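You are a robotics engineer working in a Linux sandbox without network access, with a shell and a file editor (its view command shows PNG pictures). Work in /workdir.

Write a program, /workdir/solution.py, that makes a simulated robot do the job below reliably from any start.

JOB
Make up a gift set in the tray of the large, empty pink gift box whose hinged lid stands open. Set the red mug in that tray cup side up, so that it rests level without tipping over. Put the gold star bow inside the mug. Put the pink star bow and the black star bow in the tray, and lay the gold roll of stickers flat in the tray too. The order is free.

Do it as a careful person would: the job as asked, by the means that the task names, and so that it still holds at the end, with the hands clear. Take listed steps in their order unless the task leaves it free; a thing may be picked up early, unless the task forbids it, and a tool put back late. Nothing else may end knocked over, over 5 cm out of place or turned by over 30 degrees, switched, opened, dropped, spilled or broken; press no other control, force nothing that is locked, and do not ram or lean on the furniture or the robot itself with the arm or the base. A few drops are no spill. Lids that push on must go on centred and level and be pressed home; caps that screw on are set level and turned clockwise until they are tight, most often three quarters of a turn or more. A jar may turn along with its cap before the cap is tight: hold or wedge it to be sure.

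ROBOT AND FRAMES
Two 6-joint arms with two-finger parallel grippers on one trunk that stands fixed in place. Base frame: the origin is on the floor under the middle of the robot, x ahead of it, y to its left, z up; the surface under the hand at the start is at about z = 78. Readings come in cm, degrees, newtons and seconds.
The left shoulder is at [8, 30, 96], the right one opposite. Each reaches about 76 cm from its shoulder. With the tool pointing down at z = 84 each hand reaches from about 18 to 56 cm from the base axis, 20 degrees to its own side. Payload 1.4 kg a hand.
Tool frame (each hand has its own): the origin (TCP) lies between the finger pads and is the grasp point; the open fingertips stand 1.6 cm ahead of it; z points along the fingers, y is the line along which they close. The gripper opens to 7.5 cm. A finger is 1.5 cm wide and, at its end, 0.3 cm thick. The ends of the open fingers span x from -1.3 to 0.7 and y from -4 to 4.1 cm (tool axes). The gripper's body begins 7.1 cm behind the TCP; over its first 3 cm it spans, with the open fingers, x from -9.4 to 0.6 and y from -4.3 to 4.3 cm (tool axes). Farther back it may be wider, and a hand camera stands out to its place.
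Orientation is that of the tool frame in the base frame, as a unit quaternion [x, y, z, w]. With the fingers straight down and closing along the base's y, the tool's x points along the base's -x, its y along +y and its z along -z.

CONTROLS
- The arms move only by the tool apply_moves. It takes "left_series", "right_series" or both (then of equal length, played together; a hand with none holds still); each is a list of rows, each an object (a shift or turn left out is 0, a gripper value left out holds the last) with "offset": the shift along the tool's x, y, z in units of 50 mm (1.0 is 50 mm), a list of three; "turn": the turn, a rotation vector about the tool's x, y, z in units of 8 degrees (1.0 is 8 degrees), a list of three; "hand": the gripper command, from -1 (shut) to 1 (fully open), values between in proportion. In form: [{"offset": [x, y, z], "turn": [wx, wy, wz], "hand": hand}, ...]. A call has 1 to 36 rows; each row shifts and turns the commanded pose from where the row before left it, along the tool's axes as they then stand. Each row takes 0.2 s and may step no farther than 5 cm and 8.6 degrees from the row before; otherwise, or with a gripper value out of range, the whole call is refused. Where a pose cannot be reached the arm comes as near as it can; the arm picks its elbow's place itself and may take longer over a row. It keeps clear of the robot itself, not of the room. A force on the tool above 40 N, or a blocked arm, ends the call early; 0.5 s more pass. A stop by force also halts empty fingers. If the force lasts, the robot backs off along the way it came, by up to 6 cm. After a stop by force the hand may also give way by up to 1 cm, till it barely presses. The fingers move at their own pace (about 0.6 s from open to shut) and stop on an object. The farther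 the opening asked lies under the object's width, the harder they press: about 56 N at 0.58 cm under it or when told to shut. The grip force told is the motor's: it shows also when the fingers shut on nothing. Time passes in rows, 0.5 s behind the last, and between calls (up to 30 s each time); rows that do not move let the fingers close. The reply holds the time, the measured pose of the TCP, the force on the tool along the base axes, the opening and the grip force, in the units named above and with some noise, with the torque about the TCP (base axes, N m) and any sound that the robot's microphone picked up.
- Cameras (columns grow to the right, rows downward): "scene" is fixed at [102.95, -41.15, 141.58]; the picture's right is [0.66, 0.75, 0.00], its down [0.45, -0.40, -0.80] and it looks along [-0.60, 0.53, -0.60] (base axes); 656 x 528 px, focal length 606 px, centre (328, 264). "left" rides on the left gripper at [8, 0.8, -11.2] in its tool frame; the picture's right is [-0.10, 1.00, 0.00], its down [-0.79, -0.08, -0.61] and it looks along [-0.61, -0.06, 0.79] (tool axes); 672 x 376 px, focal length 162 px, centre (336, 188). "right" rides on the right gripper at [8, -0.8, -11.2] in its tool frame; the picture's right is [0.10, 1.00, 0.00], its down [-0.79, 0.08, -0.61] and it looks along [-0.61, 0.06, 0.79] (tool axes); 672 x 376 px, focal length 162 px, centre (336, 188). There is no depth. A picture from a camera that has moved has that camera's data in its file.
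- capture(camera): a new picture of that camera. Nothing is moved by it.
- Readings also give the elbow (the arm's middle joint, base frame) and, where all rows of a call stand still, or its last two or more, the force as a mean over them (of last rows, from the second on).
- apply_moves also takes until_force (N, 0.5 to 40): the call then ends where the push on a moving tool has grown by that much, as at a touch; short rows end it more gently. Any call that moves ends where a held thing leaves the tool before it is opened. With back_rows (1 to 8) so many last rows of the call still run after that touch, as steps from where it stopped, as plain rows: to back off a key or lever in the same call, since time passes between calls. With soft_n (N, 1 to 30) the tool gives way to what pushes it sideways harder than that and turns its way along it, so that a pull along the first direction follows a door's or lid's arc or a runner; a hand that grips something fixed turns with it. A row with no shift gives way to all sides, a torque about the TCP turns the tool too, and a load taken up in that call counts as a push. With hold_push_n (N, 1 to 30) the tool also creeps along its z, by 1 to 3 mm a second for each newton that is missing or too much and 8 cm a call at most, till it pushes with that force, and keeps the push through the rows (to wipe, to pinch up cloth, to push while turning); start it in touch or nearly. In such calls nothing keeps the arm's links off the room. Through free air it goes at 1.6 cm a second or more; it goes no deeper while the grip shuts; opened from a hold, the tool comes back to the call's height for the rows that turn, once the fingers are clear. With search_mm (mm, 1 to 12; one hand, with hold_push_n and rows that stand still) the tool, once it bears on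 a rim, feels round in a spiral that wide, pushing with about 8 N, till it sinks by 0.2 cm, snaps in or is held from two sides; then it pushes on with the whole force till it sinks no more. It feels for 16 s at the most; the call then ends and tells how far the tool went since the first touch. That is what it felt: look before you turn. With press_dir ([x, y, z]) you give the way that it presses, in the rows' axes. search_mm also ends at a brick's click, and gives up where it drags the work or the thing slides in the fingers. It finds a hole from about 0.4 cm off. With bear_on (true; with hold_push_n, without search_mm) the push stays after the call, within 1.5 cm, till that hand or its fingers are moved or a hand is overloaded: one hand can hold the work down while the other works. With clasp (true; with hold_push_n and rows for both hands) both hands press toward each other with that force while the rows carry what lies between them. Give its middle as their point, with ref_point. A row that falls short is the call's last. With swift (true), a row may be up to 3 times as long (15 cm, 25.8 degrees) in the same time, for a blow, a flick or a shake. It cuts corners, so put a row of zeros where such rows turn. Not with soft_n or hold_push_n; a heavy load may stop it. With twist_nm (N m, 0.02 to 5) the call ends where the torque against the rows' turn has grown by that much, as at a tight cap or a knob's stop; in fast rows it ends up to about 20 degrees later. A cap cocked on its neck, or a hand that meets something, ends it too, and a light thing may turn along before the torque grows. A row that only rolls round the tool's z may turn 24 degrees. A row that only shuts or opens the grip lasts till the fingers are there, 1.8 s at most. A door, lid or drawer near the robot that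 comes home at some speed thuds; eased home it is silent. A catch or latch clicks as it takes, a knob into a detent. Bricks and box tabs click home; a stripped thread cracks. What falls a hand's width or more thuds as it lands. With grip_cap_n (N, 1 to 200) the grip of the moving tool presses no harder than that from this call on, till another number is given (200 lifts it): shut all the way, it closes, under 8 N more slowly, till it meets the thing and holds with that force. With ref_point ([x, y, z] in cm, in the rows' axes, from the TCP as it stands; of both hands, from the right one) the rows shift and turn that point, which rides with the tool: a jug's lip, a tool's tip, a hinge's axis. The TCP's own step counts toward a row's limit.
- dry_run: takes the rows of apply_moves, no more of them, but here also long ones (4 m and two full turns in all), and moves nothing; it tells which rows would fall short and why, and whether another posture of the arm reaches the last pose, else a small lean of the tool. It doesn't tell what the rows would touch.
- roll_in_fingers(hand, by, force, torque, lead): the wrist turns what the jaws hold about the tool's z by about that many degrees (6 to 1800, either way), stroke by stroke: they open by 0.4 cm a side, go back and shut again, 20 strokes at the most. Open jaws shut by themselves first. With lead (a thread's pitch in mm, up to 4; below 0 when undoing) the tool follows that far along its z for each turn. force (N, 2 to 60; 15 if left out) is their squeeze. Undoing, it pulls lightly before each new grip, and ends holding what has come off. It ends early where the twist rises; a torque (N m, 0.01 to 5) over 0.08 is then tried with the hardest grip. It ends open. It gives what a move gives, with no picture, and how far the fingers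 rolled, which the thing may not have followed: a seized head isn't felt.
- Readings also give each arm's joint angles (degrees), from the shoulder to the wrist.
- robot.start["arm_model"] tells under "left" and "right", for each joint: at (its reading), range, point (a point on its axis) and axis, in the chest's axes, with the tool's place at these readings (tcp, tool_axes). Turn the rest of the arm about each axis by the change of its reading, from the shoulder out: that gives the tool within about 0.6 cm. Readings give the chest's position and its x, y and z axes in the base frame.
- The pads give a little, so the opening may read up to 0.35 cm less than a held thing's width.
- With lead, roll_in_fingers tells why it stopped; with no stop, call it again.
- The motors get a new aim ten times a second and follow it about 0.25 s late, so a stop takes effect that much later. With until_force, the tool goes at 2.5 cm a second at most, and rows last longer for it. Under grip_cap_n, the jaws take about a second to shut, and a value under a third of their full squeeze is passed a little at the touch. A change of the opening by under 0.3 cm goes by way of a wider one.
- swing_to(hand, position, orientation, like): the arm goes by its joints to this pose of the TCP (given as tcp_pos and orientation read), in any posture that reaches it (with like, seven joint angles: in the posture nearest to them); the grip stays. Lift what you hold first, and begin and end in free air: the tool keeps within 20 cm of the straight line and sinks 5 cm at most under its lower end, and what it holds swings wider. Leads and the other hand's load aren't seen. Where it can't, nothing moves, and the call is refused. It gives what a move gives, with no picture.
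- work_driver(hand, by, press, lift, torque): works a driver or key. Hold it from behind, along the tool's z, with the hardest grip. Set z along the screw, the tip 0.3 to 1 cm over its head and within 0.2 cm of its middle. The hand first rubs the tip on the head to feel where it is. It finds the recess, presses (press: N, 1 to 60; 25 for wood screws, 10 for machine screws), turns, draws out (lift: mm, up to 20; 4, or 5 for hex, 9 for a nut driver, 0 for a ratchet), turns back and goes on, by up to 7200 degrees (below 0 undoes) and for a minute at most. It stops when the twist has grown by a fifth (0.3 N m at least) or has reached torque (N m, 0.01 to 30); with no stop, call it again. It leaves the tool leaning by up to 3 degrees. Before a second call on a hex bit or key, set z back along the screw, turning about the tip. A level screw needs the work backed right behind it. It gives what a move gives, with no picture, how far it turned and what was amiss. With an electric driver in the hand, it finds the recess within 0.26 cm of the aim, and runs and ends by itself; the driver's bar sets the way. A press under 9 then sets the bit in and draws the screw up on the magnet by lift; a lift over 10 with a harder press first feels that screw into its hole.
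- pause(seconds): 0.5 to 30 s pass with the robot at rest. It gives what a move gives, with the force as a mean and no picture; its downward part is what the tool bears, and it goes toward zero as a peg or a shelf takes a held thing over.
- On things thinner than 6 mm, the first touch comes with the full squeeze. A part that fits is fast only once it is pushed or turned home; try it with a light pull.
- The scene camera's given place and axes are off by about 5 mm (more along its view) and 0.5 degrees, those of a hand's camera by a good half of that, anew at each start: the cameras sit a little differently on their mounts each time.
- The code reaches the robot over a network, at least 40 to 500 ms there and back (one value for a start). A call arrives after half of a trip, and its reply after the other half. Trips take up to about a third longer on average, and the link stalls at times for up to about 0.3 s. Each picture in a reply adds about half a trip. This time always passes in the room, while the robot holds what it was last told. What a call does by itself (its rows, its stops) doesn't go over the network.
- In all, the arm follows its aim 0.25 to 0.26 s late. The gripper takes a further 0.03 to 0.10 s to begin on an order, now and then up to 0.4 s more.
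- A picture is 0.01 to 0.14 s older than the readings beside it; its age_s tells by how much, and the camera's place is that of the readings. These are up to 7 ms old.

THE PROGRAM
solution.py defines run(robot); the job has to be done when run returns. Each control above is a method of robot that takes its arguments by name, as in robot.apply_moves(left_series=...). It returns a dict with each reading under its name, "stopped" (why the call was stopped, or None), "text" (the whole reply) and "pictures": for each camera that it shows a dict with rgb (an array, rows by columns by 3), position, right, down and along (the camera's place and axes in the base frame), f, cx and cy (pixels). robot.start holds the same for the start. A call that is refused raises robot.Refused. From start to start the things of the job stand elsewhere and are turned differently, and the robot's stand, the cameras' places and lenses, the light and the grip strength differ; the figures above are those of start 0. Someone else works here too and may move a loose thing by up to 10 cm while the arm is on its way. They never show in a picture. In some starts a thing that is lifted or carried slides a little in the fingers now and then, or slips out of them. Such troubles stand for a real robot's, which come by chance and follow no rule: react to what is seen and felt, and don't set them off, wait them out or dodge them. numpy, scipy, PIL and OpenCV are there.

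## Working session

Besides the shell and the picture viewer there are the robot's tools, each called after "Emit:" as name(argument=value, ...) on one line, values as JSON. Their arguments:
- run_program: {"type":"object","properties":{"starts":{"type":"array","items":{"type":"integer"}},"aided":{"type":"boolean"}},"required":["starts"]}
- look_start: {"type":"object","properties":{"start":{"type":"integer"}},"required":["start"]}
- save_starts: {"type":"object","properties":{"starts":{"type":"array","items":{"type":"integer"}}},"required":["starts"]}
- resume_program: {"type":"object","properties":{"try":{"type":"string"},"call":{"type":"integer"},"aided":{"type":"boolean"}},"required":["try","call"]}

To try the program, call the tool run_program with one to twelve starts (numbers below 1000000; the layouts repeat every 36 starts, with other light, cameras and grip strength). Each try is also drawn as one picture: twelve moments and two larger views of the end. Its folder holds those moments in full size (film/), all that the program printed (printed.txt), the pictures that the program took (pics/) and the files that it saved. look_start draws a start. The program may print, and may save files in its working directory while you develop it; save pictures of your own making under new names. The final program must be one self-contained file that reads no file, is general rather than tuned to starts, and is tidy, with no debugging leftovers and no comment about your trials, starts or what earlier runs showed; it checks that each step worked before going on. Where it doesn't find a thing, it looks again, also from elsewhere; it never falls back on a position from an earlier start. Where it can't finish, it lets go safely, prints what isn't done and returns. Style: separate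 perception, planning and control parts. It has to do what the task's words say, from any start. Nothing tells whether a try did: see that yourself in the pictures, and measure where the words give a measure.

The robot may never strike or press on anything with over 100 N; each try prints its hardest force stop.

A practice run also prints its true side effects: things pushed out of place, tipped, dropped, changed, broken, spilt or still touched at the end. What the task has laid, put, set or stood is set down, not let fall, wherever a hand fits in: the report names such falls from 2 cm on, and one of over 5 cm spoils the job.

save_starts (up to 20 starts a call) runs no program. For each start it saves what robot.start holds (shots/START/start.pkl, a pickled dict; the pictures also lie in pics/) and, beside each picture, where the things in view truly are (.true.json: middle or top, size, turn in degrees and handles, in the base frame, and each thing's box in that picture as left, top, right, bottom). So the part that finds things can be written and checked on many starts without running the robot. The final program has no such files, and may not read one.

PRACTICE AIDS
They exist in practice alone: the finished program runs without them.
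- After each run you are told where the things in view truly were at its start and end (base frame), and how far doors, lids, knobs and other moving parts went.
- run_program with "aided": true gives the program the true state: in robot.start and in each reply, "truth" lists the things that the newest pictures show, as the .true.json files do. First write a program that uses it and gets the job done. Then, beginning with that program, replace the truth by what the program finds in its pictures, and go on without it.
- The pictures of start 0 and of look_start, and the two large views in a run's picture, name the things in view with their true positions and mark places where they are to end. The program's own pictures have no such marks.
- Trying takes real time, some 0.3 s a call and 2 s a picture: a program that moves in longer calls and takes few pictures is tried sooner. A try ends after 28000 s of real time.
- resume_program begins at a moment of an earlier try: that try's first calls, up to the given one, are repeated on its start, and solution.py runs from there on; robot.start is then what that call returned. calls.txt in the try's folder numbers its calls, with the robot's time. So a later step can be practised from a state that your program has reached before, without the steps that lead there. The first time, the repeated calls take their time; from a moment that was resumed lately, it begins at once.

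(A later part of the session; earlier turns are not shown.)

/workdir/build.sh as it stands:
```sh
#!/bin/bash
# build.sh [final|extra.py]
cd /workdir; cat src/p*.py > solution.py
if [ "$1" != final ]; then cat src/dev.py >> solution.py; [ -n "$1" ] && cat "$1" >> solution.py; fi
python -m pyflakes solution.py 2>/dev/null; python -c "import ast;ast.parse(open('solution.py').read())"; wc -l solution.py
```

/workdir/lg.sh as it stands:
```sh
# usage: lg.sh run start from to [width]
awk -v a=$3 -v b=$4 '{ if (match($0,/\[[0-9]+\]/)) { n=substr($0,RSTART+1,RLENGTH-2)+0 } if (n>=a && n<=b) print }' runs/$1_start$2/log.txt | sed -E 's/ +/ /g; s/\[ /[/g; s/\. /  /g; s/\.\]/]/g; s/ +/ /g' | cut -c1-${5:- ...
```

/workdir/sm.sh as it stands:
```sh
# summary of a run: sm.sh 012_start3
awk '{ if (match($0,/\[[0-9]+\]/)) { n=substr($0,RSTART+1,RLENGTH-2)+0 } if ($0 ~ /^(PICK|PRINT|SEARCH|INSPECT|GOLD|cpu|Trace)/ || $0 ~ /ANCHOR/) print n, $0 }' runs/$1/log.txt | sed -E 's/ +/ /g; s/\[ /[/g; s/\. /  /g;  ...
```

```bash
cd /workdir && ./build.sh; ./sm.sh 040_start498 | uniq -f1; grep -n "^PICK\|^SET\|truth" runs/040_start498/log.txt | cut -c1-170 | awk '{k=$0; sub(/^[0-9]+:/,"",k); gsub(/<tool[^>]*>/,"",k); if(k!=p) print; p=k}' | sed -n 1,60p; ./sm.sh 040_start471 | uniq -f1
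```

```text
2257 solution.py
6 PICK gold star bow left [-4 40 0] rim 0 -> red mug [72.3 21.44 88 ] cost 1.5
44 GOLD True 2.4
47 PICK gold roll of stickers right [30 45 0] rim 0 -> tray [73.26 -12.62 79.3 ] cost 3.3
76 PICK pink star bow right [41 40 0] rim 0 -> tray [73.6 -26.2 78.3] cost 3.2
107 PICK black star bow right [56 35 0] rim 0 -> tray [70.84 -20.4 79.3 ] cost 4.6
139 PICK red mug left [-7 55 0] rim 1 -> table [57 9 78] cost 7.6
173 PICK red mug right [18 60 -0] rim 1 -> tray [71.29 -3.22 78.3 ] cost 5.4
207 INSPECT [] set()
208 GOLD True 5.9
214 PRINT The gift set is made up.
214 cpu 48.302348087
2:     truth mug[72.6 21.4 82.7] star[42.4 26.9 78.9] star[47.4  6.5 78.9] star[35.1 12.8 78.9] seal[ 53.3 -22.   79.5]
12:PICK gold star bow left [-4. 40.  0.] rim 0 -> red mug [72.3  21.44 88.  ] cost 1.5
16:     truth mug[72.6 21.4 82.7] star[42.4 26.9 78.9] star[47.4  6.5 78.9] star[35.1 12.8 78.9] seal[ 53.3 -22.   79.5]
34:SET red mug [72.3  21.44 88.  ]
37:     truth mug[72.6 21.4 82.7] star[71.4 21.5 92.1]tilt9<tool [0.2 0.  1.3]> star[47.4  6.5 78.9] star[35.1 12.8 78.9] seal[ 53.3 -22.   79.5]
41:     truth mug[72.6 21.4 82.7] star[72.9 21.2 91.2]tilt13<tool [0.2 0.1 1.1]> star[47.4  6.5 78.9] star[35.1 12.8 78.9] seal[ 53.3 -22.   79.5]
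55:     truth mug[72.6 21.4 82.7] star[73.1 21.6 79.6] star[47.4  6.5 78.9] star[35.1 12.8 78.9] seal[ 53.3 -22.   79.5]
64:PICK gold roll of stickers right [30. 45.  0.] rim 0 -> tray [ 73.26 -12.62  79.3 ] cost 3.3
68:     truth mug[72.6 21.4 82.7] star[73.1 21.6 79.6] star[47.4  6.5 78.9] star[35.1 12.8 78.9] seal[ 53.3 -22.   79.5]
83:SET tray [ 73.26 -12.62  79.3 ]
86:     truth mug[72.6 21.4 82.7] star[73.1 21.6 79.6] star[47.4  6.5 78.9] star[35.1 12.8 78.9] seal[ 70.2 -14.   90.5]tilt5<tool [ 0.5 -0.2  0.8]>
98:     truth mug[72.6 21.4 82.7] star[73.1 21.6 79.6] star[47.4  6.5 78.9] star[35.1 12.8 78.9] seal[ 72.8 -12.8  79.8]
101:PICK pink star bow right [41. 40.  0.] rim 0 -> tray [ 73.6 -26.2  78.3] cost 3.2
105:     truth mug[72.6 21.4 82.7] star[73.1 21.6 79.6] star[47.4  6.5 78.9] star[35.1 12.8 78.9] seal[ 72.8 -12.8  79.8]
122:SET tray [ 73.6 -26.2  78.3]
125:     truth mug[72.6 21.4 82.7] star[73.1 21.6 79.6] star[ 71.9 -25.   91.2]tilt11<tool [-0.1  0.   1.5]> star[35.1 12.8 78.9] seal[ 72.8 -12.8  79.8]
138:     truth mug[72.6 21.4 82.7] star[73.1 21.6 79.6] star[ 74.3 -26.3  79.2] star[35.1 12.8 78.9] seal[ 72.8 -12.8  79.8]
141:PICK black star bow right [56. 35.  0.] rim 0 -> tray [ 70.84 -20.4   79.3 ] cost 4.6
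145:     truth mug[72.6 21.4 82.7] star[73.1 21.6 79.6] star[ 74.3 -26.3  79.2] star[35.1 12.8 78.9] seal[ 72.8 -12.8  79.8]
161:SET tray [ 70.84 -20.4   79.3 ]
164:     truth mug[72.6 21.4 82.7] star[73.1 21.6 79.6] star[ 74.3 -26.3  79.2] star[ 66.8 -19.2  91.5]tilt6<tool [0.1 0.1 0.8]> seal[ 72.8 -12.8  79.8]
178:     truth mug[72.6 21.4 82.7] star[73.1 21.6 79.6] star[ 83.  -21.6  79.2] star[ 70.8 -20.3  79.2] seal[ 72.8 -12.8  79.8]
182:PICK red mug left [-7. 55.  0.] rim 1 -> table [57.  9. 78.] cost 7.6
186:     truth mug[72.6 21.4 82.7] star[ 83.  -21.6  79.2] star[ 70.8 -20.3  79.2] seal[ 72.8 -12.8  79.8]
203:SET table [57.  9. 78.]
205:     truth mug[71.9 21.9 89.2]tilt2<tool [ 3.2 -3.3  2.3]> star[ 83.  -21.6  79.2] star[ 70.8 -20.3  79.2] seal[ 72.8 -12.8  79.8]
208:     truth mug[56.1 10.1 87.4]tilt3<tool [ 3.3 -2.8  2.4]> star[ 83.  -21.6  79.2] star[ 70.8 -20.3  79.2] seal[ 72.8 -12.8  79.8]
221:     truth mug[56.8 10.  82.7] star[ 83.  -21.6  79.2] star[ 70.8 -20.3  79.2] seal[ 72.8 -12.8  79.8]
225:PICK red mug right [18. 60. -0.] rim 1 -> tray [71.29 -3.22 78.3 ] cost 5.4
229:     truth mug[56.8 10.  82.7] star[ 83.  -21.6  79.2] star[ 70.8 -20.3  79.2] seal[ 72.8 -12.8  79.8]
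245:SET tray [71.29 -3.22 78.3 ]
247:     truth mug[56.   9.7 88.8]tilt2<tool [ 3.9 -3.6  2.3]> star[ 83.  -21.6  79.2] star[ 70.8 -20.3  79.2] seal[ 72.8 -12.8  79.8]
250:     truth mug[69.2 -2.9 90.8]tilt1<tool [ 3.8 -3.7  2.3]> star[ 83.  -21.6  79.2] star[ 70.8 -20.3  79.2] seal[ 72.8 -12.8  79.8]
265:     truth mug[71.3 -3.6 83. ] star[ 83.  -21.6  79.2] star[ 70.8 -20.3  79.2] seal[ 72.8 -12.8  79.8]
273:     truth mug[71.3 -3.6 83. ] star[71.5 -3.6 79.9] star[ 83.  -21.6  79.2] star[ 70.8 -20.3  79.2] seal[ 72.8 -12.8  79.8]
6 PICK gold star bow left [-12 45 0] rim 0 -> red mug [75.19 14.48 88 ] cost 2.3
40 GOLD True 8.6
43 PICK gold roll of stickers right [13 50 0] rim 0 -> tray [74.73 -13.7 79.3 ] cost 5.4
72 PICK pink star bow right [41 35 0] rim 0 -> tray [70.87 -20.01 79.3 ] cost 5.1
100 PICK black star bow right [58 40 0] rim 0 -> tray [73.65 -25.8 79.3 ] cost 5.2
134 PICK red mug left [7 65 -0] rim 1 -> table [39 18 78] cost 10.3
164 PICK red mug right [75 55 -0] rim -1 -> tray [69.65 -7.09 78.3 ] cost 4.8
183 PRINT Setback: the right arm was stopped: stopped in row 8 (right hand): the held thing left the tool; the commanded pose is n
184 PICK red mug right [-12 70 0] rim -1 -> tray [74.24 -4.35 78.3 ] cost 12.1
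215 INSPECT [] set()
216 GOLD True 7.6
221 PRINT The gift set is made up.
221 cpu 52.077235155
```

```bash
cd /workdir && sed -n 161,179p runs/040_start498/log.txt | cut -c1-200; echo; ./lg.sh 040 471 164 186 230
```

```text
SET tray [ 70.84 -20.4   79.3 ]
  [124] t169.2 r rows 24 at [ 67.24 -20.83  92.1 ] [-11.  41.   0.] lag [0.07 0.18 0.6 ] [ 0.1 -0.7  0.3 -0.5  0.3  0.3] F [-13.  -4.  -3.] w 5.08 g 23.4 
LOOK [126] right True twist [ 5.5  1.1 -2.4] shift [-0.04 -0.87 -1.89] grip [0.66 0.   1.99] up [-0.11  0.    0.99] | red mu[72.9 21.3] gold r[ 73.3 -12.7] pink s[ 73.3 -26. ] h3
     truth mug[72.6 21.4 82.7] star[73.1 21.6 79.6] star[ 74.3 -26.3  79.2] star[ 66.8 -19.2  91.5]tilt6<tool [0.1 0.1 0.8]> seal[ 72.8 -12.8  79.8]
  [127] t172.0 r rows 1 at [ 67.62 -20.51  91.18] [-11.  45.   0.] lag [-0.2   0.25 -0.32] [ 0.2 -0.   0.5  0.   0.1 -0.4] F [6. 2. 1.] w 5.08 g 24.2 
  [128] t173.5 r rows 4 at [ 69.98 -19.91  84.35] [-11.  45.   1.] lag [-0.09  0.33  0.52] [ 0.2 -0.7  0.2  0.3  0.2 -0.2] F [-15.  -4.   0.] w 5.08 g 23.8 
  [129] t174.4 r rows 1 at [ 70.13 -20.29  84.1 ] [-12.  45.   0.] lag [-0.01  0.28  0.62] [ 0.2 -0.6  0.   0.2  0.1 -0.1] F [-9. -3. -0.] w 5.08 g 24.2 
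  settled 1 err [-0.06  0.05 -0.27] rot 0.3
  [130] t175.2 r rows 1 at [ 70.3  -20.26  83.38] [-12.  45.   0.] lag [0.16 0.31 0.9 ] [ 0.2 -0.6 -0.5  0.4  0.1 -0. ] F [7. 2. 0.] w 5.08 g 23.6 
  [131] t176.0 r rows 1 at [ 70.08 -20.34  82.07] [-12.  45.   0.] lag [0.07 0.22 0.6 ] [ 0.1 -0.6 -0.1  0.1  0.1 -0.1] F [2. 2. 0.] w 5.08 g 24.0 
  [132] t176.7 r rows 1 at [ 70.07 -20.31  81.98] [-12.  45.   0.] lag [0.06 0.18 0.75] [ 0.1 -0.7 -0.1  0.4  0.1 -0.1] F [-2. -0.  2.] w 5.08 g 24.2 
  [133] t177.5 r rows 1 at [ 70.1  -20.3   81.91] [-11.  45.   0.] lag [0.09 0.19 0.83] [ 0.1 -0.7 -0.3  0.5  0.3  0. ] F [-2.  0.  1.] w 5.08 g 24.1 
  lowered 4 err [-0.03  0.06 -0.08] rot 0.4
  [134] t178.5 r rows 1 at [ 70.05 -20.34  81.78] [-11.  45.  -0.] lag [0.04 0.15 0.7 ] [ 0.1 -0.6 -0.2  0.5  0.1  0. ] F [-7. -1.  1.] w 5.97 g 0.1 
  [135] t179.6 r rows 3 at [ 69.63 -20.36  83.1 ] [-11.  44.  -1.] lag [-0.42 -0.02 -1.48] [ 0.1  1.   0.6 -0.  -0.1 -0.3] F [ 6.  2. -3.] w 5.97 g 0.0 
  [136] t181.0 r rows 4 at [ 67.79 -20.7   92.85] [-11.  44.  -1.] lag [-0.03  0.06 -1.15] [ 0.   1.1 -0.   0.1  0.1 -0. ] F [ 8.  2. -1.] w 5.97 g 0.1 
LOOK [137] right True twist [ 5.6  0.8 -2.5] shift [-0.07 -0.85 -2.14] | red mu[72.9 21.3] gold r[ 73.3 -12.7] pink s[ 83.  -21.7] black [ 71.  -20.5] h3
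     truth mug[72.6 21.4 82.7] star[73.1 21.6 79.6] star[ 83.  -21.6  79.2] star[ 70.8 -20.3  79.2] seal[ 72.8 -12.8  79.8]
LOOK [138] scene None | red mu[72.9 21.3] gold r[ 73.3 -12.7] pink s[ 83.  -21.7] black [ 71.  -20.5] h3

 [164] t234.5 l rows 18 at [31.44 55.32 97 ] [45 20 0] lag [-0.02 -0.14 -0 ] [-0.2 -0.5 0.7 -0.5 0.1 -0.2] F [-4 -5 -3] w 2.44 g 0.1 
PICK red mug right [75 55 -0] rim -1 -> tray [69.65 -7.09 78.3 ] cost 4.8
 [166] t236.3 r rows 1 at [31.41 -55.38 96.98] [-45 20 -0] lag [-0.04 0.08 -0.02] [0.1 -0.1 0.1 0.1 -0.1 -0 ] F [-2 2 -2] w 3.21 g 0.2 
 [167] t242.8 r rows 29 at [43.13 16.02 92.39] [75 56 -1] lag [0.09 -0.15 0.89] [-0.1 -1.1 0.3 0 -0.4 -0.4] F [0 -1 2] w 3.21 g 0.2 
LOOK [169] right False twist [1 0.6 4.1] shift [0.02 -0.25 -0.82] | gold r[74.7 -13.8] pink s[70.8 -20.1] black [74.4 -26.6] red mu[38.7 18.4] h2
 truth mug[39.5 17.9 82.7] star[70.7 -20.4 79.2] star[74.8 -26.5 79.2] seal[74.5 -14 79.8]
 [170] t244.9 r rows 1 at [42.35 16.7 92.07] [75 55 -0] lag [0.23 -0.06 0.57] [-0.2 -0.3 -0.5 0.4 0.2 0.1] F [4 4 2] w 3.21 g 0.1 
 [171] t245.7 r rows 1 at [42.3 16.75 91.35] [75 56 -1] lag [0.18 -0.01 1.01] [-0.2 -0.9 -0.2 0.2 0.2 0.1] F [3 2 3] w 3.21 g 0.0 
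LOOK [172] right False twist [1 0.6 4.1] shift [0.02 -0.25 -0.82] | gold r[74.7 -13.8] pink s[70.8 -20.1] black [74.4 -26.6] red mu[38.7 18.2] h3
 truth mug[39.5 17.9 82.7] star[70.7 -20.4 79.2] star[74.8 -26.5 79.2] seal[74.5 -14 79.8]
 [173] t246.9 r rows 1 at [42.18 16.55 90.6 ] [75 55 -0] lag [0.28 0.04 0.88] [-0.2 -0.6 -0.3 -0.1 0.2 0 ] F [1 1 2] w 3.21 g 0.0 
 settled 1 err [-0.11 0.01 -0.1 ] rot 0.2
 [174] t247.7 r rows 1 at [41.99 16.5 89.6 ] [75 55 0] lag [0.16 -0.01 0.88] [-0.2 -0.8 -0.3 0.4 0.1 0.1] F [1 -0 2] w 3.21 g 0.0 
 [175] t248.5 r rows 1 at [41.97 16.49 88.57] [75 55 0] lag [0.09 -0.02 0.85] [-0.1 -0.9 -0.1 0.3 0.1 0.1] F [2 1 1] w 3.21 g 0.3 
 [176] t249.3 r rows 1 at [42 16.54 87.47] [75 55 0] lag [0.05 0.04 0.75] [-0.1 -0.7 -0.2 0.4 0.2 0.1] F [0 0 2] w 3.21 g 0.1 
 [177] t250.0 r rows 1 at [42.04 16.58 87.3 ] [75 55 0] lag [0.09 0.08 0.77] [-0 -0.7 -0.2 0.3 0.1 0.1] F [-1 -2 4] w 3.21 g 0.0 
 lowered 4 err [0.03 -0.02 -0.02] rot 0.2
 [178] t251.0 r rows 1 at [42.08 16.59 87.28] [75 55 0] lag [0.13 0.09 0.75] [-0.1 -0.6 -0.3 0.2 0.2 -0 ] F [-1 -1 2] w 0.6 g 56.1 
 [179] t251.8 r rows 1 at [42.08 16.59 87.28] [75 55 0] lag [0.13 0.09 0.75] [-0.1 -0.6 -0.3 0.2 0.2 -0 ] F [-0 -0 2] w 0.6 g 56.0 
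 [180] t254.1 r rows 7 at [42.21 16.31 90.23] [74 54 0] lag [0.13 -0.28 -0.28] [-0.1 0.3 -0.6 1.3 -0.7 0 ] F [-2 -2 -5] w 0.6 g 55.6 
 [181] t255.1 r rows 2 at [42.23 16.42 93.59] [74 54 0] lag [0.11 -0.34 -0.41] [-0.1 0.2 0.1 0.7 -0.6 -0 ] F [0 -1 -6] w 0.6 g 55.9 
SET tray [69.65 -7.09 78.3 ]
LOOK [182] right False twist [1 0.6 4.1] shift [0.02 -0.25 -0.82] grip [7 3.7 5.67] up [0.01 0.02 1 ] | gold r[74.7 -13.8] pink s[70.8 -20.1] black [74.4 -26.6] h3
 truth mug[39.5 17.6 88.8]<tool [3.8 2.9 3.1]> star[70.7 -20.4 79.2] star[74.8 -26.5 79.2] seal[74.5 -14 79.8]
 [183] t258.1 r rows 30 at [46.4 10.9 103.49] [61 58 -1] lag [-22.62 21.69 7.4 ] [21.5 -28.7 34.4 -9.1 31.6 22.8] F [1 0 1] w 0.01 g 39.6 stopped in row 8 (right hand): the held thing left the tool; the commanded pose is now the m
PRINT Setback: the right arm was stopped: stopped in row 8 (right hand): the held thing left the tool; the commanded pose is now the measured one
RECOVER ['red mug'] set()
LOOK [184] scene None | gold r[74.7 -13.8] pink s[70.8 -20.1] black [74.4 -26.6] red mu[48.8 16.9] h31
 truth mug[49.5 16.5 82.7] star[70.7 -20.4 79.2] star[74.8 -26.5 79.2] seal[74.5 -14 79.8]
PICK red mug right [-12 70 0] rim -1 -> tray [74.24 -4.35 78.3 ] cost 12.1
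 [185] t260.5 r rows 1 at [46.35 10.95 103.47] [61 58 -2] lag [-0.05 0.05 -0.02] [0.1 -0 0.1 -0.1 -0.1 -0 ] F [-2 -3 -2] w 3.18 g 0.1 
```

Emit:
run_program(starts=[472,534,543,549,555,557,561,570,544,559,579,606], aided=true)

```text
start 472: the program ran to its end; ended at 298 s after 183 calls; force stops 0; side effects: none; picture: runs/044_start472/film.png
truly, at the start (base frame, cm): mug middle [67.0, -20.1, 82.7], turned 64.0 degrees; pink large magnetic gift box tray top [51.6, -57.3, 78.2], turned -137.0 degrees; star bow middle [64.1, 3.0, 78.9], turned -150.0 degrees; star bow middle [58.0, -26.6, 78.9], turned -50.0 degrees; star bow middle [37.7, -14.2, 78.9], turned -1.0 degrees; seal sticker roll middle [26.7, -44.5, 79.5], turned 52.0 degrees; black rag middle [34.9, -32.1, 78.2]; cord offcut middle [17.6, -48.7, 78.2]; large magnetic gift box middle [51.6, -57.3, 81.5], turned -137.0 degrees
truly, at the end (base frame, cm): mug middle [59.4, -56.4, 83.0], turned 27.0 degrees; pink large magnetic gift box tray top [51.6, -57.3, 78.2], turned -137.0 degrees; star bow middle [57.7, -57.1, 79.9], turned 156.0 degrees; star bow middle [54.5, -48.6, 79.2], turned -76.0 degrees; star bow middle [48.9, -57.3, 79.2], turned -60.0 degrees; seal sticker roll middle [40.6, -57.9, 79.8], turned 28.0 degrees; cord offcut middle [17.6, -48.7, 78.2]; large magnetic gift box middle [51.6, -57.3, 81.5], turned -137.0 degrees; black rag middle [34.9, -32.1, 78.2]; pink large magnetic gift box lid middle [65.8, -72.5, 96.8], turned to 125.0 degrees (shut 0.0, open 125.0)
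truly, parts that move: pink large magnetic gift box lid turns from 0 (shut) to 125 (open) degrees: 125 at the start, 125 to 125 on the way, 125 at the end; gold magnetic gift box lid turns from 0 (shut) to 125 (open) degrees: -0 at the start, -0 to -0 on the way, -0 at the end; pink sliding gift box drawer slides from 0 (shut) to 100 (open) mm: -0 at the start, -0 to -0 on the way, -0 at the end; gold magnetic gift box ribbon tab turns from -150 (shut) to 150 (open) degrees: 0 at the start, 0 to 0 on the way, 0 at the end; pink sliding gift box ribbon tab turns from -150 (shut) to 150 (open) degrees: -0 at the start, -0 to -0 on the way, -0 at the end; pink large magnetic gift box ribbon tab turns from -150 (shut) to 150 (open) degrees: -124.6 at the start, -124.6 to -124.6 on the way, -124.6 at the end
The gift set is made up.

start 534: the program ran to its end; ended at 510 s after 287 calls; force stops 0; side effects: none; picture: runs/044_start534/film.png
truly, at the start (base frame, cm): mug middle [71.1, 20.7, 82.7], turned -151.0 degrees; pink large magnetic gift box tray top [77.0, -14.0, 78.2], turned -92.0 degrees; star bow middle [42.6, 27.2, 78.9], turned 63.0 degrees; star bow middle [47.5, 6.8, 78.9], turned 105.0 degrees; star bow middle [35.2, 13.1, 78.9], turned 102.0 degrees; seal sticker roll middle [53.3, -21.8, 79.5], turned 87.0 degrees; cord offcut middle [46.9, -32.0, 78.2]; black rag middle [47.4, -8.0, 78.2]; ribbon spool middle [68.0, 54.0, 79.4], turned -164.0 degrees; large magnetic gift box middle [77.0, -14.0, 81.5], turned -92.0 degrees
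truly, at the end (base frame, cm): mug middle [70.9, -4.3, 83.0], turned -141.0 degrees; pink large magnetic gift box tray top [76.9, -14.0, 78.2], turned -92.0 degrees; star bow middle [74.4, -26.2, 79.2], turned 29.0 degrees; star bow middle [69.7, -20.3, 79.2], turned 34.0 degrees; seal sticker roll middle [72.8, -12.8, 79.8], turned 72.0 degrees; cord offcut middle [46.9, -32.0, 78.2]; ribbon spool middle [68.0, 54.0, 79.4], turned -164.0 degrees; sliding gift box middle [66.0, 70.0, 80.2], turned -180.0 degrees
truly, parts that move: gold magnetic gift box lid turns from 0 (shut) to 125 (open) degrees: -0 at the start, -0 to -0 on the way, -0 at the end; pink sliding gift box drawer slides from 0 (shut) to 100 (open) mm: -0 at the start, -0 to -0 on the way, -0 at the end; pink sliding gift box ribbon tab turns from -150 (shut) to 150 (open) degrees: -0 at the start, -0 to -0 on the way, -0 at the end; pink large magnetic gift box lid turns from 0 (shut) to 125 (open) degrees: 125 at the start, 125 to 125 on the way, 125 at the end; pink large magnetic gift box ribbon tab turns from -150 (shut) to 150 (open) degrees: -124.6 at the start, -124.9 to -124.6 on the way, -124.9 at the end; gold magnetic gift box ribbon tab turns from -150 (shut) to 150 (open) degrees: 0 at the start, 0 to 0 on the way, 0 at the end; pink magnetic gift box lid turns from 0 (shut) to 125 (open) degrees: -0 at the start, -0 to -0 on the way, -0 at the end
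Setback: the red mug met something on its way down
The gift set is made up.

start 543: the program ran to its end; ended at 437 s after 246 calls; force stops 0; side effects: star bow was let fall 2 cm into its place; picture: runs/044_start543/film.png
truly, at the start (base frame, cm): mug middle [74.0, 13.6, 82.7], turned -168.0 degrees; pink large magnetic gift box tray top [77.0, -14.0, 78.2], turned -92.0 degrees; star bow middle [48.6, 20.0, 78.9], turned 79.0 degrees; star bow middle [49.0, 7.2, 78.9], turned -103.0 degrees; star bow middle [36.9, 20.1, 78.9], turned 146.0 degrees; seal sticker roll middle [43.4, -21.8, 79.5], turned 170.0 degrees; cord offcut middle [46.9, -32.0, 78.2]; black rag middle [47.4, -8.0, 78.2]; ribbon spool middle [68.0, 54.0, 79.4], turned -164.0 degrees; large magnetic gift box middle [77.0, -14.0, 81.5], turned -92.0 degrees
truly, at the end (base frame, cm): mug middle [71.9, -5.4, 83.0], turned 38.0 degrees; pink large magnetic gift box tray top [77.0, -14.0, 78.2], turned -92.0 degrees; star bow middle [69.8, -6.7, 79.9], turned -58.0 degrees; star bow middle [73.4, -26.1, 79.2], turned -167.0 degrees; star bow middle [70.1, -20.2, 79.2], turned 76.0 degrees; seal sticker roll middle [74.5, -14.2, 79.8], turned 152.0 degrees; cord offcut middle [46.9, -32.0, 78.2]; ribbon spool middle [68.0, 54.0, 79.4], turned -164.0 degrees
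truly, parts that move: gold magnetic gift box lid turns from 0 (shut) to 125 (open) degrees: -0 at the start, -0 to -0 on the way, -0 at the end; gold magnetic gift box ribbon tab turns from -150 (shut) to 150 (open) degrees: 0 at the start, 0 to 0 on the way, 0 at the end; pink sliding gift box ribbon tab turns from -150 (shut) to 150 (open) degrees: -0 at the start, -0 to -0 on the way, -0 at the end; pink large magnetic gift box lid turns from 0 (shut) to 125 (open) degrees: 125 at the start, 125 to 125 on the way, 125 at the end; pink sliding gift box drawer slides from 0 (shut) to 100 (open) mm: -0 at the start, -0 to -0 on the way, -0 at the end; pink large magnetic gift box ribbon tab turns from -150 (shut) to 150 (open) degrees: -124.6 at the start, -124.6 to -124.6 on the way, -124.6 at the end
The gift set is made up.

start 549: the program ran to its end; ended at 350 s after 223 calls; force stops 0; side effects: none; picture: runs/044_start549/film.png
truly, at the start (base frame, cm): mug middle [68.2, 11.4, 82.7], turned -12.0 degrees; pink large magnetic gift box tray top [77.0, -24.0, 78.2], turned -92.0 degrees; star bow middle [48.2, 26.7, 78.9], turned -3.0 degrees; star bow middle [47.2, 1.4, 78.9], turned 101.0 degrees; star bow middle [35.8, 20.6, 78.9], turned 178.0 degrees; seal sticker roll middle [49.4, -32.3, 79.5], turned -128.0 degrees; cord offcut middle [46.9, -42.0, 78.2]; black rag middle [47.4, -18.0, 78.2]; ribbon spool middle [68.0, 44.0, 79.4], turned -164.0 degrees; large magnetic gift box middle [77.0, -24.0, 81.5], turned -92.0 degrees; sliding gift box middle [66.0, 60.0, 80.2], turned -180.0 degrees
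truly, at the end (base frame, cm): mug middle [73.0, -13.8, 83.0], turned -16.0 degrees; pink large magnetic gift box tray top [77.0, -24.0, 78.2], turned -92.0 degrees; star bow middle [74.4, -34.5, 79.2], turned 60.0 degrees; star bow middle [69.3, -28.7, 79.2], turned 116.0 degrees; seal sticker roll middle [72.9, -22.5, 79.8], turned -119.0 degrees; cord offcut middle [46.9, -42.0, 78.2]; sliding gift box middle [66.0, 60.0, 80.2], turned -180.0 degrees; ribbon spool middle [68.0, 44.0, 79.4], turned -164.0 degrees; black rag middle [47.4, -18.0, 78.2]
truly, parts that move: gold magnetic gift box ribbon tab turns from -150 (shut) to 150 (open) degrees: 0 at the start, 0 to 0 on the way, 0 at the end; pink magnetic gift box ribbon tab turns from -150 (shut) to 150 (open) degrees: 0 at the start, 0 to 0 on the way, 0 at the end; pink sliding gift box ribbon tab turns from -150 (shut) to 150 (open) degrees: -0 at the start, -0 to -0 on the way, -0 at the end; gold magnetic gift box lid turns from 0 (shut) to 125 (open) degrees: -0 at the start, -0 to -0 on the way, -0 at the end; pink sliding gift box drawer slides from 0 (shut) to 100 (open) mm: -0 at the start, -0 to -0 on the way, -0 at the end; pink large magnetic gift box lid turns from 0 (shut) to 125 (open) degrees: 125 at the start, 125 to 125 on the way, 125 at the end; pink magnetic gift box lid turns from 0 (shut) to 125 (open) degrees: -0 at the start, -0 to -0 on the way, -0 at the end; pink large magnetic gift box ribbon tab turns from -150 (shut) to 150 (open) degrees: -124.6 at the start, -124.6 to -124.6 on the way, -124.6 at the end
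The gift set is made up.

start 555: the program ran to its end; ended at 266 s after 167 calls; force stops 0; side effects: none; picture: runs/044_start555/film.png
truly, at the start (base frame, cm): mug middle [73.2, -15.2, 82.7], turned 154.0 degrees; pink large magnetic gift box tray top [77.0, -44.0, 78.2], turned -92.0 degrees; star bow middle [51.9, 4.3, 78.9], turned -41.0 degrees; star bow middle [55.9, -16.9, 78.9], turned 94.0 degrees; star bow middle [36.9, -23.7, 78.9], turned 21.0 degrees; seal sticker roll middle [47.6, -52.0, 79.5], turned -65.0 degrees; black rag middle [47.4, -38.0, 78.2]; sliding gift box middle [66.0, 40.0, 80.2], turned -180.0 degrees; ribbon spool middle [68.0, 24.0, 79.4], turned -164.0 degrees; cord offcut middle [46.9, -62.0, 78.2]; smoothing block middle [66.0, 57.0, 79.1], turned -100.0 degrees; pink magnetic gift box ribbon tab middle [78.3, 38.0, 79.6], turned to 0.0 degrees (shut -150.0, open 150.0); large magnetic gift box middle [77.0, -44.0, 81.5], turned -92.0 degrees
truly, at the end (base frame, cm): mug middle [69.4, -53.2, 83.0], turned 124.0 degrees; pink large magnetic gift box tray top [77.0, -44.0, 78.2], turned -92.0 degrees; star bow middle [70.9, -54.6, 79.9], turned -64.0 degrees; star bow middle [74.8, -37.6, 79.2], turned 72.0 degrees; star bow middle [70.3, -33.0, 79.2], turned 6.0 degrees; seal sticker roll middle [72.9, -45.6, 79.8], turned -89.0 degrees; cord offcut middle [46.9, -62.0, 78.2]; black rag middle [47.4, -38.0, 78.2]; smoothing block middle [66.0, 57.0, 79.1], turned -100.0 degrees; sliding gift box middle [66.0, 40.0, 80.2], turned -180.0 degrees
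truly, parts that move: pink magnetic gift box ribbon tab turns from -150 (shut) to 150 (open) degrees: 0 at the start, 0 to 0 on the way, 0 at the end; gold magnetic gift box ribbon tab turns from -150 (shut) to 150 (open) degrees: 0 at the start, 0 to 0 on the way, 0 at the end; pink sliding gift box ribbon tab turns from -150 (shut) to 150 (open) degrees: -0 at the start, -0 to -0 on the way, -0 at the end; gold magnetic gift box lid turns from 0 (shut) to 125 (open) degrees: -0 at the start, -0 to -0 on the way, -0 at the end; pink large magnetic gift box lid turns from 0 (shut) to 125 (open) degrees: 125 at the start, 125 to 125 on the way, 125 at the end; pink sliding gift box drawer slides from 0 (shut) to 100 (open) mm: -0 at the start, -0 to -0 on the way, -0 at the end; pink large magnetic gift box ribbon tab turns from -150 (shut) to 150 (open) degrees: -124.6 at the start, -124.6 to -124.6 on the way, -124.6 at the end
The gift set is made up.

start 557: the program ran to its end; ended at 448 s after 265 calls; force stops 0; side effects: none; picture: runs/044_start557/film.png
truly, at the start (base frame, cm): mug middle [70.3, 26.0, 82.7], turned 47.0 degrees; pink large magnetic gift box tray top [77.0, -14.0, 78.2], turned -92.0 degrees; star bow middle [54.6, 25.4, 78.9], turned 136.0 degrees; star bow middle [51.1, 5.6, 78.9], turned 65.0 degrees; star bow middle [43.6, 16.7, 78.9], turned -7.0 degrees; seal sticker roll middle [47.8, -24.5, 79.5], turned 38.0 degrees; cord offcut middle [46.9, -32.0, 78.2]; black rag middle [47.4, -8.0, 78.2]; ribbon spool middle [68.0, 54.0, 79.4], turned -164.0 degrees; large magnetic gift box middle [77.0, -14.0, 81.5], turned -92.0 degrees
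truly, at the end (base frame, cm): mug middle [71.6, -1.9, 83.0], turned 4.0 degrees; pink large magnetic gift box tray top [77.0, -14.0, 78.2], turned -92.0 degrees; star bow middle [73.9, -25.8, 79.2], turned 8.0 degrees; star bow middle [72.3, -18.9, 79.2], turned -64.0 degrees; seal sticker roll middle [71.1, -10.9, 79.8], turned 27.0 degrees; cord offcut middle [46.9, -32.0, 78.2]; ribbon spool middle [68.0, 54.0, 79.4], turned -164.0 degrees; sliding gift box middle [66.0, 70.0, 80.2], turned -180.0 degrees
truly, parts that move: gold magnetic gift box lid turns from 0 (shut) to 125 (open) degrees: -0 at the start, -0 to -0 on the way, -0 at the end; pink sliding gift box ribbon tab turns from -150 (shut) to 150 (open) degrees: -0 at the start, -0 to -0 on the way, -0 at the end; pink sliding gift box drawer slides from 0 (shut) to 100 (open) mm: -0 at the start, -0 to -0 on the way, -0 at the end; pink large magnetic gift box lid turns from 0 (shut) to 125 (open) degrees: 125 at the start, 125 to 125 on the way, 125 at the end; pink large magnetic gift box ribbon tab turns from -150 (shut) to 150 (open) degrees: -124.6 at the start, -124.6 to -124.6 on the way, -124.6 at the end; gold magnetic gift box ribbon tab turns from -150 (shut) to 150 (open) degrees: 0 at the start, 0 to 0 on the way, 0 at the end
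Setback: the black star bow is not where it was
Setback: the black star bow needs another grasp
The gift set is made up.

start 561: the program ran to its end; ended at 356 s after 208 calls; force stops 0; side effects: star bow was let fall 3 cm into its place; picture: runs/044_start561/film.png
truly, at the start (base frame, cm): mug middle [65.6, 19.9, 82.7], turned -158.0 degrees; pink large magnetic gift box tray top [77.0, -14.0, 78.2], turned -92.0 degrees; star bow middle [49.4, 38.6, 78.9], turned 42.0 degrees; star bow middle [54.1, 10.6, 78.9], turned -24.0 degrees; star bow middle [34.8, 11.6, 78.9], turned -61.0 degrees; seal sticker roll middle [45.1, -23.3, 79.5], turned -67.0 degrees; cord offcut middle [46.9, -32.0, 78.2]; black rag middle [47.4, -8.0, 78.2]; ribbon spool middle [68.0, 54.0, 79.4], turned -164.0 degrees; large magnetic gift box middle [77.0, -14.0, 81.5], turned -92.0 degrees
truly, at the end (base frame, cm): mug middle [69.6, -5.7, 83.0], turned 81.0 degrees; pink large magnetic gift box tray top [77.0, -14.0, 78.2], turned -92.0 degrees; star bow middle [73.6, -26.2, 79.2], turned -82.0 degrees; star bow middle [69.4, -21.7, 79.2], turned -109.0 degrees; seal sticker roll middle [72.9, -15.0, 79.8], turned -65.0 degrees; cord offcut middle [46.9, -32.0, 78.2]; ribbon spool middle [68.0, 54.0, 79.4], turned -164.0 degrees; sliding gift box middle [66.0, 70.0, 80.2], turned -180.0 degrees
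truly, parts that move: pink magnetic gift box ribbon tab turns from -150 (shut) to 150 (open) degrees: 0 at the start, 0 to 0 on the way, 0 at the end; gold magnetic gift box ribbon tab turns from -150 (shut) to 150 (open) degrees: 0 at the start, 0 to 0 on the way, 0 at the end; pink magnetic gift box lid turns from 0 (shut) to 125 (open) degrees: -0 at the start, -0 to -0 on the way, -0 at the end; pink sliding gift box drawer slides from 0 (shut) to 100 (open) mm: -0 at the start, -0 to -0 on the way, -0 at the end; pink sliding gift box ribbon tab turns from -150 (shut) to 150 (open) degrees: -0 at the start, -0 to -0 on the way, -0 at the end; gold magnetic gift box lid turns from 0 (shut) to 125 (open) degrees: -0 at the start, -0 to -0 on the way, -0 at the end; pink large magnetic gift box lid turns from 0 (shut) to 125 (open) degrees: 125 at the start, 125 to 125 on the way, 125 at the end; pink large magnetic gift box ribbon tab turns from -150 (shut) to 150 (open) degrees: -124.6 at the start, -124.6 to -124.6 on the way, -124.6 at the end
Setback: the gold star bow is not where it was
The gift set is made up.

start 570: the program ran to its end; ended at 335 s after 211 calls; force stops 0; side effects: none; picture: runs/044_start570/film.png
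truly, at the start (base frame, cm): mug middle [71.1, 20.7, 82.7], turned -151.0 degrees; pink large magnetic gift box tray top [77.0, -14.0, 78.2], turned -92.0 degrees; star bow middle [42.6, 27.2, 78.9], turned 63.0 degrees; star bow middle [47.5, 6.8, 78.9], turned 105.0 degrees; star bow middle [35.2, 13.1, 78.9], turned 102.0 degrees; seal sticker roll middle [53.3, -21.8, 79.5], turned 87.0 degrees; cord offcut middle [46.9, -32.0, 78.2]; black rag middle [47.4, -8.0, 78.2]; ribbon spool middle [68.0, 54.0, 79.4], turned -164.0 degrees; large magnetic gift box middle [77.0, -14.0, 81.5], turned -92.0 degrees
truly, at the end (base frame, cm): mug middle [69.7, -4.2, 83.0], turned -138.0 degrees; pink large magnetic gift box tray top [77.0, -14.0, 78.2], turned -92.0 degrees; star bow middle [74.2, -26.2, 79.2], turned 50.0 degrees; star bow middle [71.3, -20.1, 79.2], turned 35.0 degrees; seal sticker roll middle [72.5, -12.8, 79.8], turned 95.0 degrees; cord offcut middle [46.9, -32.0, 78.2]; ribbon spool middle [68.0, 54.0, 79.4], turned -164.0 degrees; sliding gift box middle [66.0, 70.0, 80.2], turned -180.0 degrees
truly, parts that move: gold magnetic gift box lid turns from 0 (shut) to 125 (open) degrees: -0 at the start, -0 to -0 on the way, -0 at the end; pink sliding gift box drawer slides from 0 (shut) to 100 (open) mm: -0 at the start, -0 to -0 on the way, -0 at the end; pink sliding gift box ribbon tab turns from -150 (shut) to 150 (open) degrees: -0 at the start, -0 to -0 on the way, -0 at the end; pink large magnetic gift box lid turns from 0 (shut) to 125 (open) degrees: 125 at the start, 125 to 125 on the way, 125 at the end; pink large magnetic gift box ribbon tab turns from -150 (shut) to 150 (open) degrees: -124.6 at the start, -124.7 to -124.6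 on the way, -124.7 at the end; gold magnetic gift box ribbon tab turns from -150 (shut) to 150 (open) degrees: 0 at the start, 0 to 0 on the way, 0 at the end; pink magnetic gift box lid turns from 0 (shut) to 125 (open) degrees: -0 at the start, -0 to -0 on the way, -0 at the end
The gift set is made up.

start 544: the program ran to its end; ended at 274 s after 182 calls; force stops 0; side effects: none; picture: runs/044_start544/film.png
truly, at the start (base frame, cm): mug middle [67.0, -20.1, 82.7], turned 64.0 degrees; pink large magnetic gift box tray top [51.6, -57.3, 78.2], turned -137.0 degrees; star bow middle [64.1, 3.0, 78.9], turned -150.0 degrees; star bow middle [58.0, -26.6, 78.9], turned -50.0 degrees; star bow middle [37.7, -14.2, 78.9], turned -1.0 degrees; seal sticker roll middle [26.7, -44.5, 79.5], turned 52.0 degrees; black rag middle [34.9, -32.1, 78.2]; cord offcut middle [17.6, -48.7, 78.2]; large magnetic gift box middle [51.6, -57.3, 81.5], turned -137.0 degrees
truly, at the end (base frame, cm): mug middle [50.1, -65.0, 83.0], turned 18.0 degrees; pink large magnetic gift box tray top [51.6, -57.3, 78.2], turned -137.0 degrees; star bow middle [48.8, -65.8, 79.9], turned 86.0 degrees; star bow middle [55.5, -47.8, 79.2], turned -93.0 degrees; star bow middle [49.0, -53.3, 79.2], turned -54.0 degrees; seal sticker roll middle [40.8, -58.0, 79.8], turned 27.0 degrees; cord offcut middle [17.6, -48.7, 78.2]; large magnetic gift box middle [51.6, -57.3, 81.5], turned -137.0 degrees; black rag middle [34.9, -32.1, 78.2]; pink large magnetic gift box lid middle [65.8, -72.5, 96.8], turned to 125.0 degrees (shut 0.0, open 125.0)
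truly, parts that move: pink large magnetic gift box lid turns from 0 (shut) to 125 (open) degrees: 125 at the start, 125 to 125 on the way, 125 at the end; gold magnetic gift box lid turns from 0 (shut) to 125 (open) degrees: -0 at the start, -0 to -0 on the way, -0 at the end; pink sliding gift box ribbon tab turns from -150 (shut) to 150 (open) degrees: -0 at the start, -0 to -0 on the way, -0 at the end; pink sliding gift box drawer slides from 0 (shut) to 100 (open) mm: -0 at the start, -0 to -0 on the way, -0 at the end; gold magnetic gift box ribbon tab turns from -150 (shut) to 150 (open) degrees: 0 at the start, 0 to 0 on the way, 0 at the end; pink large magnetic gift box ribbon tab turns from -150 (shut) to 150 (open) degrees: -124.6 at the start, -124.6 to -124.6 on the way, -124.6 at the end
The gift set is made up.

start 559: the program ran to its end; ended at 302 s after 181 calls; force stops 0; side effects: none; picture: runs/044_start559/film.png
truly, at the start (base frame, cm): mug middle [58.5, -25.2, 82.7], turned -121.0 degrees; pink large magnetic gift box tray top [51.6, -57.3, 78.2], turned -137.0 degrees; star bow middle [63.8, -12.2, 78.9], turned -61.0 degrees; star bow middle [40.9, -19.2, 78.9], turned -29.0 degrees; star bow middle [50.2, 1.3, 78.9], turned -12.0 degrees; seal sticker roll middle [27.6, -45.7, 79.5], turned -179.0 degrees; black rag middle [34.9, -32.1, 78.2]; cord offcut middle [17.6, -48.7, 78.2]; large magnetic gift box middle [51.6, -57.3, 81.5], turned -137.0 degrees; gold magnetic gift box ribbon tab middle [81.8, -39.4, 79.3], turned to 0.0 degrees (shut -150.0, open 150.0)
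truly, at the end (base frame, cm): mug middle [55.9, -49.1, 83.0], turned -112.0 degrees; pink large magnetic gift box tray top [51.6, -57.3, 78.2], turned -137.0 degrees; star bow middle [56.6, -47.3, 79.9], turned -21.0 degrees; star bow middle [45.3, -64.3, 79.2], turned -65.0 degrees; star bow middle [49.4, -54.4, 79.2], turned -96.0 degrees; seal sticker roll middle [40.3, -58.1, 79.8], turned 158.0 degrees; cord offcut middle [17.6, -48.7, 78.2]; large magnetic gift box middle [51.6, -57.3, 81.5], turned -137.0 degrees; black rag middle [34.9, -32.1, 78.2]; pink large magnetic gift box lid middle [65.8, -72.5, 96.8], turned to 125.0 degrees (shut 0.0, open 125.0)
truly, parts that move: gold magnetic gift box ribbon tab turns from -150 (shut) to 150 (open) degrees: 0 at the start, 0 to 0 on the way, 0 at the end; pink large magnetic gift box lid turns from 0 (shut) to 125 (open) degrees: 125 at the start, 125 to 125 on the way, 125 at the end; gold magnetic gift box lid turns from 0 (shut) to 125 (open) degrees: -0 at the start, -0 to -0 on the way, -0 at the end; pink sliding gift box ribbon tab turns from -150 (shut) to 150 (open) degrees: -0 at the start, -0 to -0 on the way, -0 at the end; pink large magnetic gift box ribbon tab turns from -150 (shut) to 150 (open) degrees: -124.6 at the start, -124.6 to -124.6 on the way, -124.6 at the end
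The gift set is made up.

start 579: the program ran to its end; ended at 470 s after 220 calls; force stops 0; side effects: none; picture: runs/044_start579/film.png
truly, at the start (base frame, cm): mug middle [74.0, 13.6, 82.7], turned -168.0 degrees; star bow middle [48.6, 20.0, 78.9], turned 79.0 degrees; star bow middle [49.0, 7.2, 78.9], turned -103.0 degrees; star bow middle [36.9, 20.1, 78.9], turned 146.0 degrees; seal sticker roll middle [43.4, -21.8, 79.5], turned 170.0 degrees; cord offcut middle [46.9, -32.0, 78.2]; black rag middle [47.4, -8.0, 78.2]; ribbon spool middle [68.0, 54.0, 79.4], turned -164.0 degrees; large magnetic gift box middle [77.0, -14.0, 81.5], turned -92.0 degrees
truly, at the end (base frame, cm): mug middle [68.8, -8.7, 83.0], turned -114.0 degrees; star bow middle [74.6, -13.2, 79.2], turned -130.0 degrees; star bow middle [71.0, -18.9, 79.2], turned 98.0 degrees; seal sticker roll middle [72.7, -25.5, 79.8], turned 141.0 degrees; cord offcut middle [46.9, -32.0, 78.2]; ribbon spool middle [68.0, 54.0, 79.4], turned -164.0 degrees; sliding gift box middle [66.0, 70.0, 80.2], turned -180.0 degrees
truly, parts that move: gold magnetic gift box lid turns from 0 (shut) to 125 (open) degrees: -0 at the start, -0 to -0 on the way, -0 at the end; gold magnetic gift box ribbon tab turns from -150 (shut) to 150 (open) degrees: 0 at the start, 0 to 0 on the way, 0 at the end; pink sliding gift box ribbon tab turns from -150 (shut) to 150 (open) degrees: -0 at the start, -0 to -0 on the way, -0 at the end; pink large magnetic gift box lid turns from 0 (shut) to 125 (open) degrees: 125 at the start, 125 to 125 on the way, 125 at the end; pink sliding gift box drawer slides from 0 (shut) to 100 (open) mm: -0 at the start, -0 to -0 on the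 way, -0 at the end; pink large magnetic gift box ribbon tab turns from -150 (shut) to 150 (open) degrees: -124.6 at the start, -124.7 to -124.6 on the way, -124.7 at the end
The gift set is made up.

start 606: the program ran to its end; ended at 349 s after 225 calls; force stops 0; side effects: none; picture: runs/044_start606/film.png
truly, at the start (base frame, cm): mug middle [71.1, 20.7, 82.7], turned -151.0 degrees; pink large magnetic gift box tray top [77.0, -14.0, 78.2], turned -92.0 degrees; star bow middle [42.6, 27.2, 78.9], turned 63.0 degrees; star bow middle [47.5, 6.8, 78.9], turned 105.0 degrees; star bow middle [35.2, 13.1, 78.9], turned 102.0 degrees; seal sticker roll middle [53.3, -21.8, 79.5], turned 87.0 degrees; cord offcut middle [46.9, -32.0, 78.2]; black rag middle [47.4, -8.0, 78.2]; ribbon spool middle [68.0, 54.0, 79.4], turned -164.0 degrees; large magnetic gift box middle [77.0, -14.0, 81.5], turned -92.0 degrees
truly, at the end (base frame, cm): mug middle [70.5, -3.5, 83.0], turned -132.0 degrees; pink large magnetic gift box tray top [77.0, -14.0, 78.2], turned -92.0 degrees; star bow middle [71.9, -2.5, 79.9], turned 71.0 degrees; star bow middle [73.7, -25.9, 79.2], turned 67.0 degrees; star bow middle [68.4, -20.1, 79.2], turned 53.0 degrees; seal sticker roll middle [72.6, -12.7, 79.8], turned 72.0 degrees; cord offcut middle [46.9, -32.0, 78.2]; ribbon spool middle [68.0, 54.0, 79.4], turned -164.0 degrees
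truly, parts that move: gold magnetic gift box lid turns from 0 (shut) to 125 (open) degrees: -0 at the start, -0 to -0 on the way, -0 at the end; pink sliding gift box drawer slides from 0 (shut) to 100 (open) mm: -0 at the start, -0 to -0 on the way, -0 at the end; pink sliding gift box ribbon tab turns from -150 (shut) to 150 (open) degrees: -0 at the start, -0 to -0 on the way, -0 at the end; pink large magnetic gift box lid turns from 0 (shut) to 125 (open) degrees: 125 at the start, 125 to 125 on the way, 125 at the end; pink large magnetic gift box ribbon tab turns from -150 (shut) to 150 (open) degrees: -124.6 at the start, -124.9 to -124.6 on the way, -124.9 at the end; gold magnetic gift box ribbon tab turns from -150 (shut) to 150 (open) degrees: 0 at the start, 0 to 0 on the way, 0 at the end; pink magnetic gift box ribbon tab turns from -150 (shut) to 150 (open) degrees: 0 at the start, 0 to 0 on the way, 0 at the end; pink magnetic gift box lid turns from 0 (shut) to 125 (open) degrees: -0 at the start, -0 to -0 on the way, -0 at the end
The gift set is made up.
```

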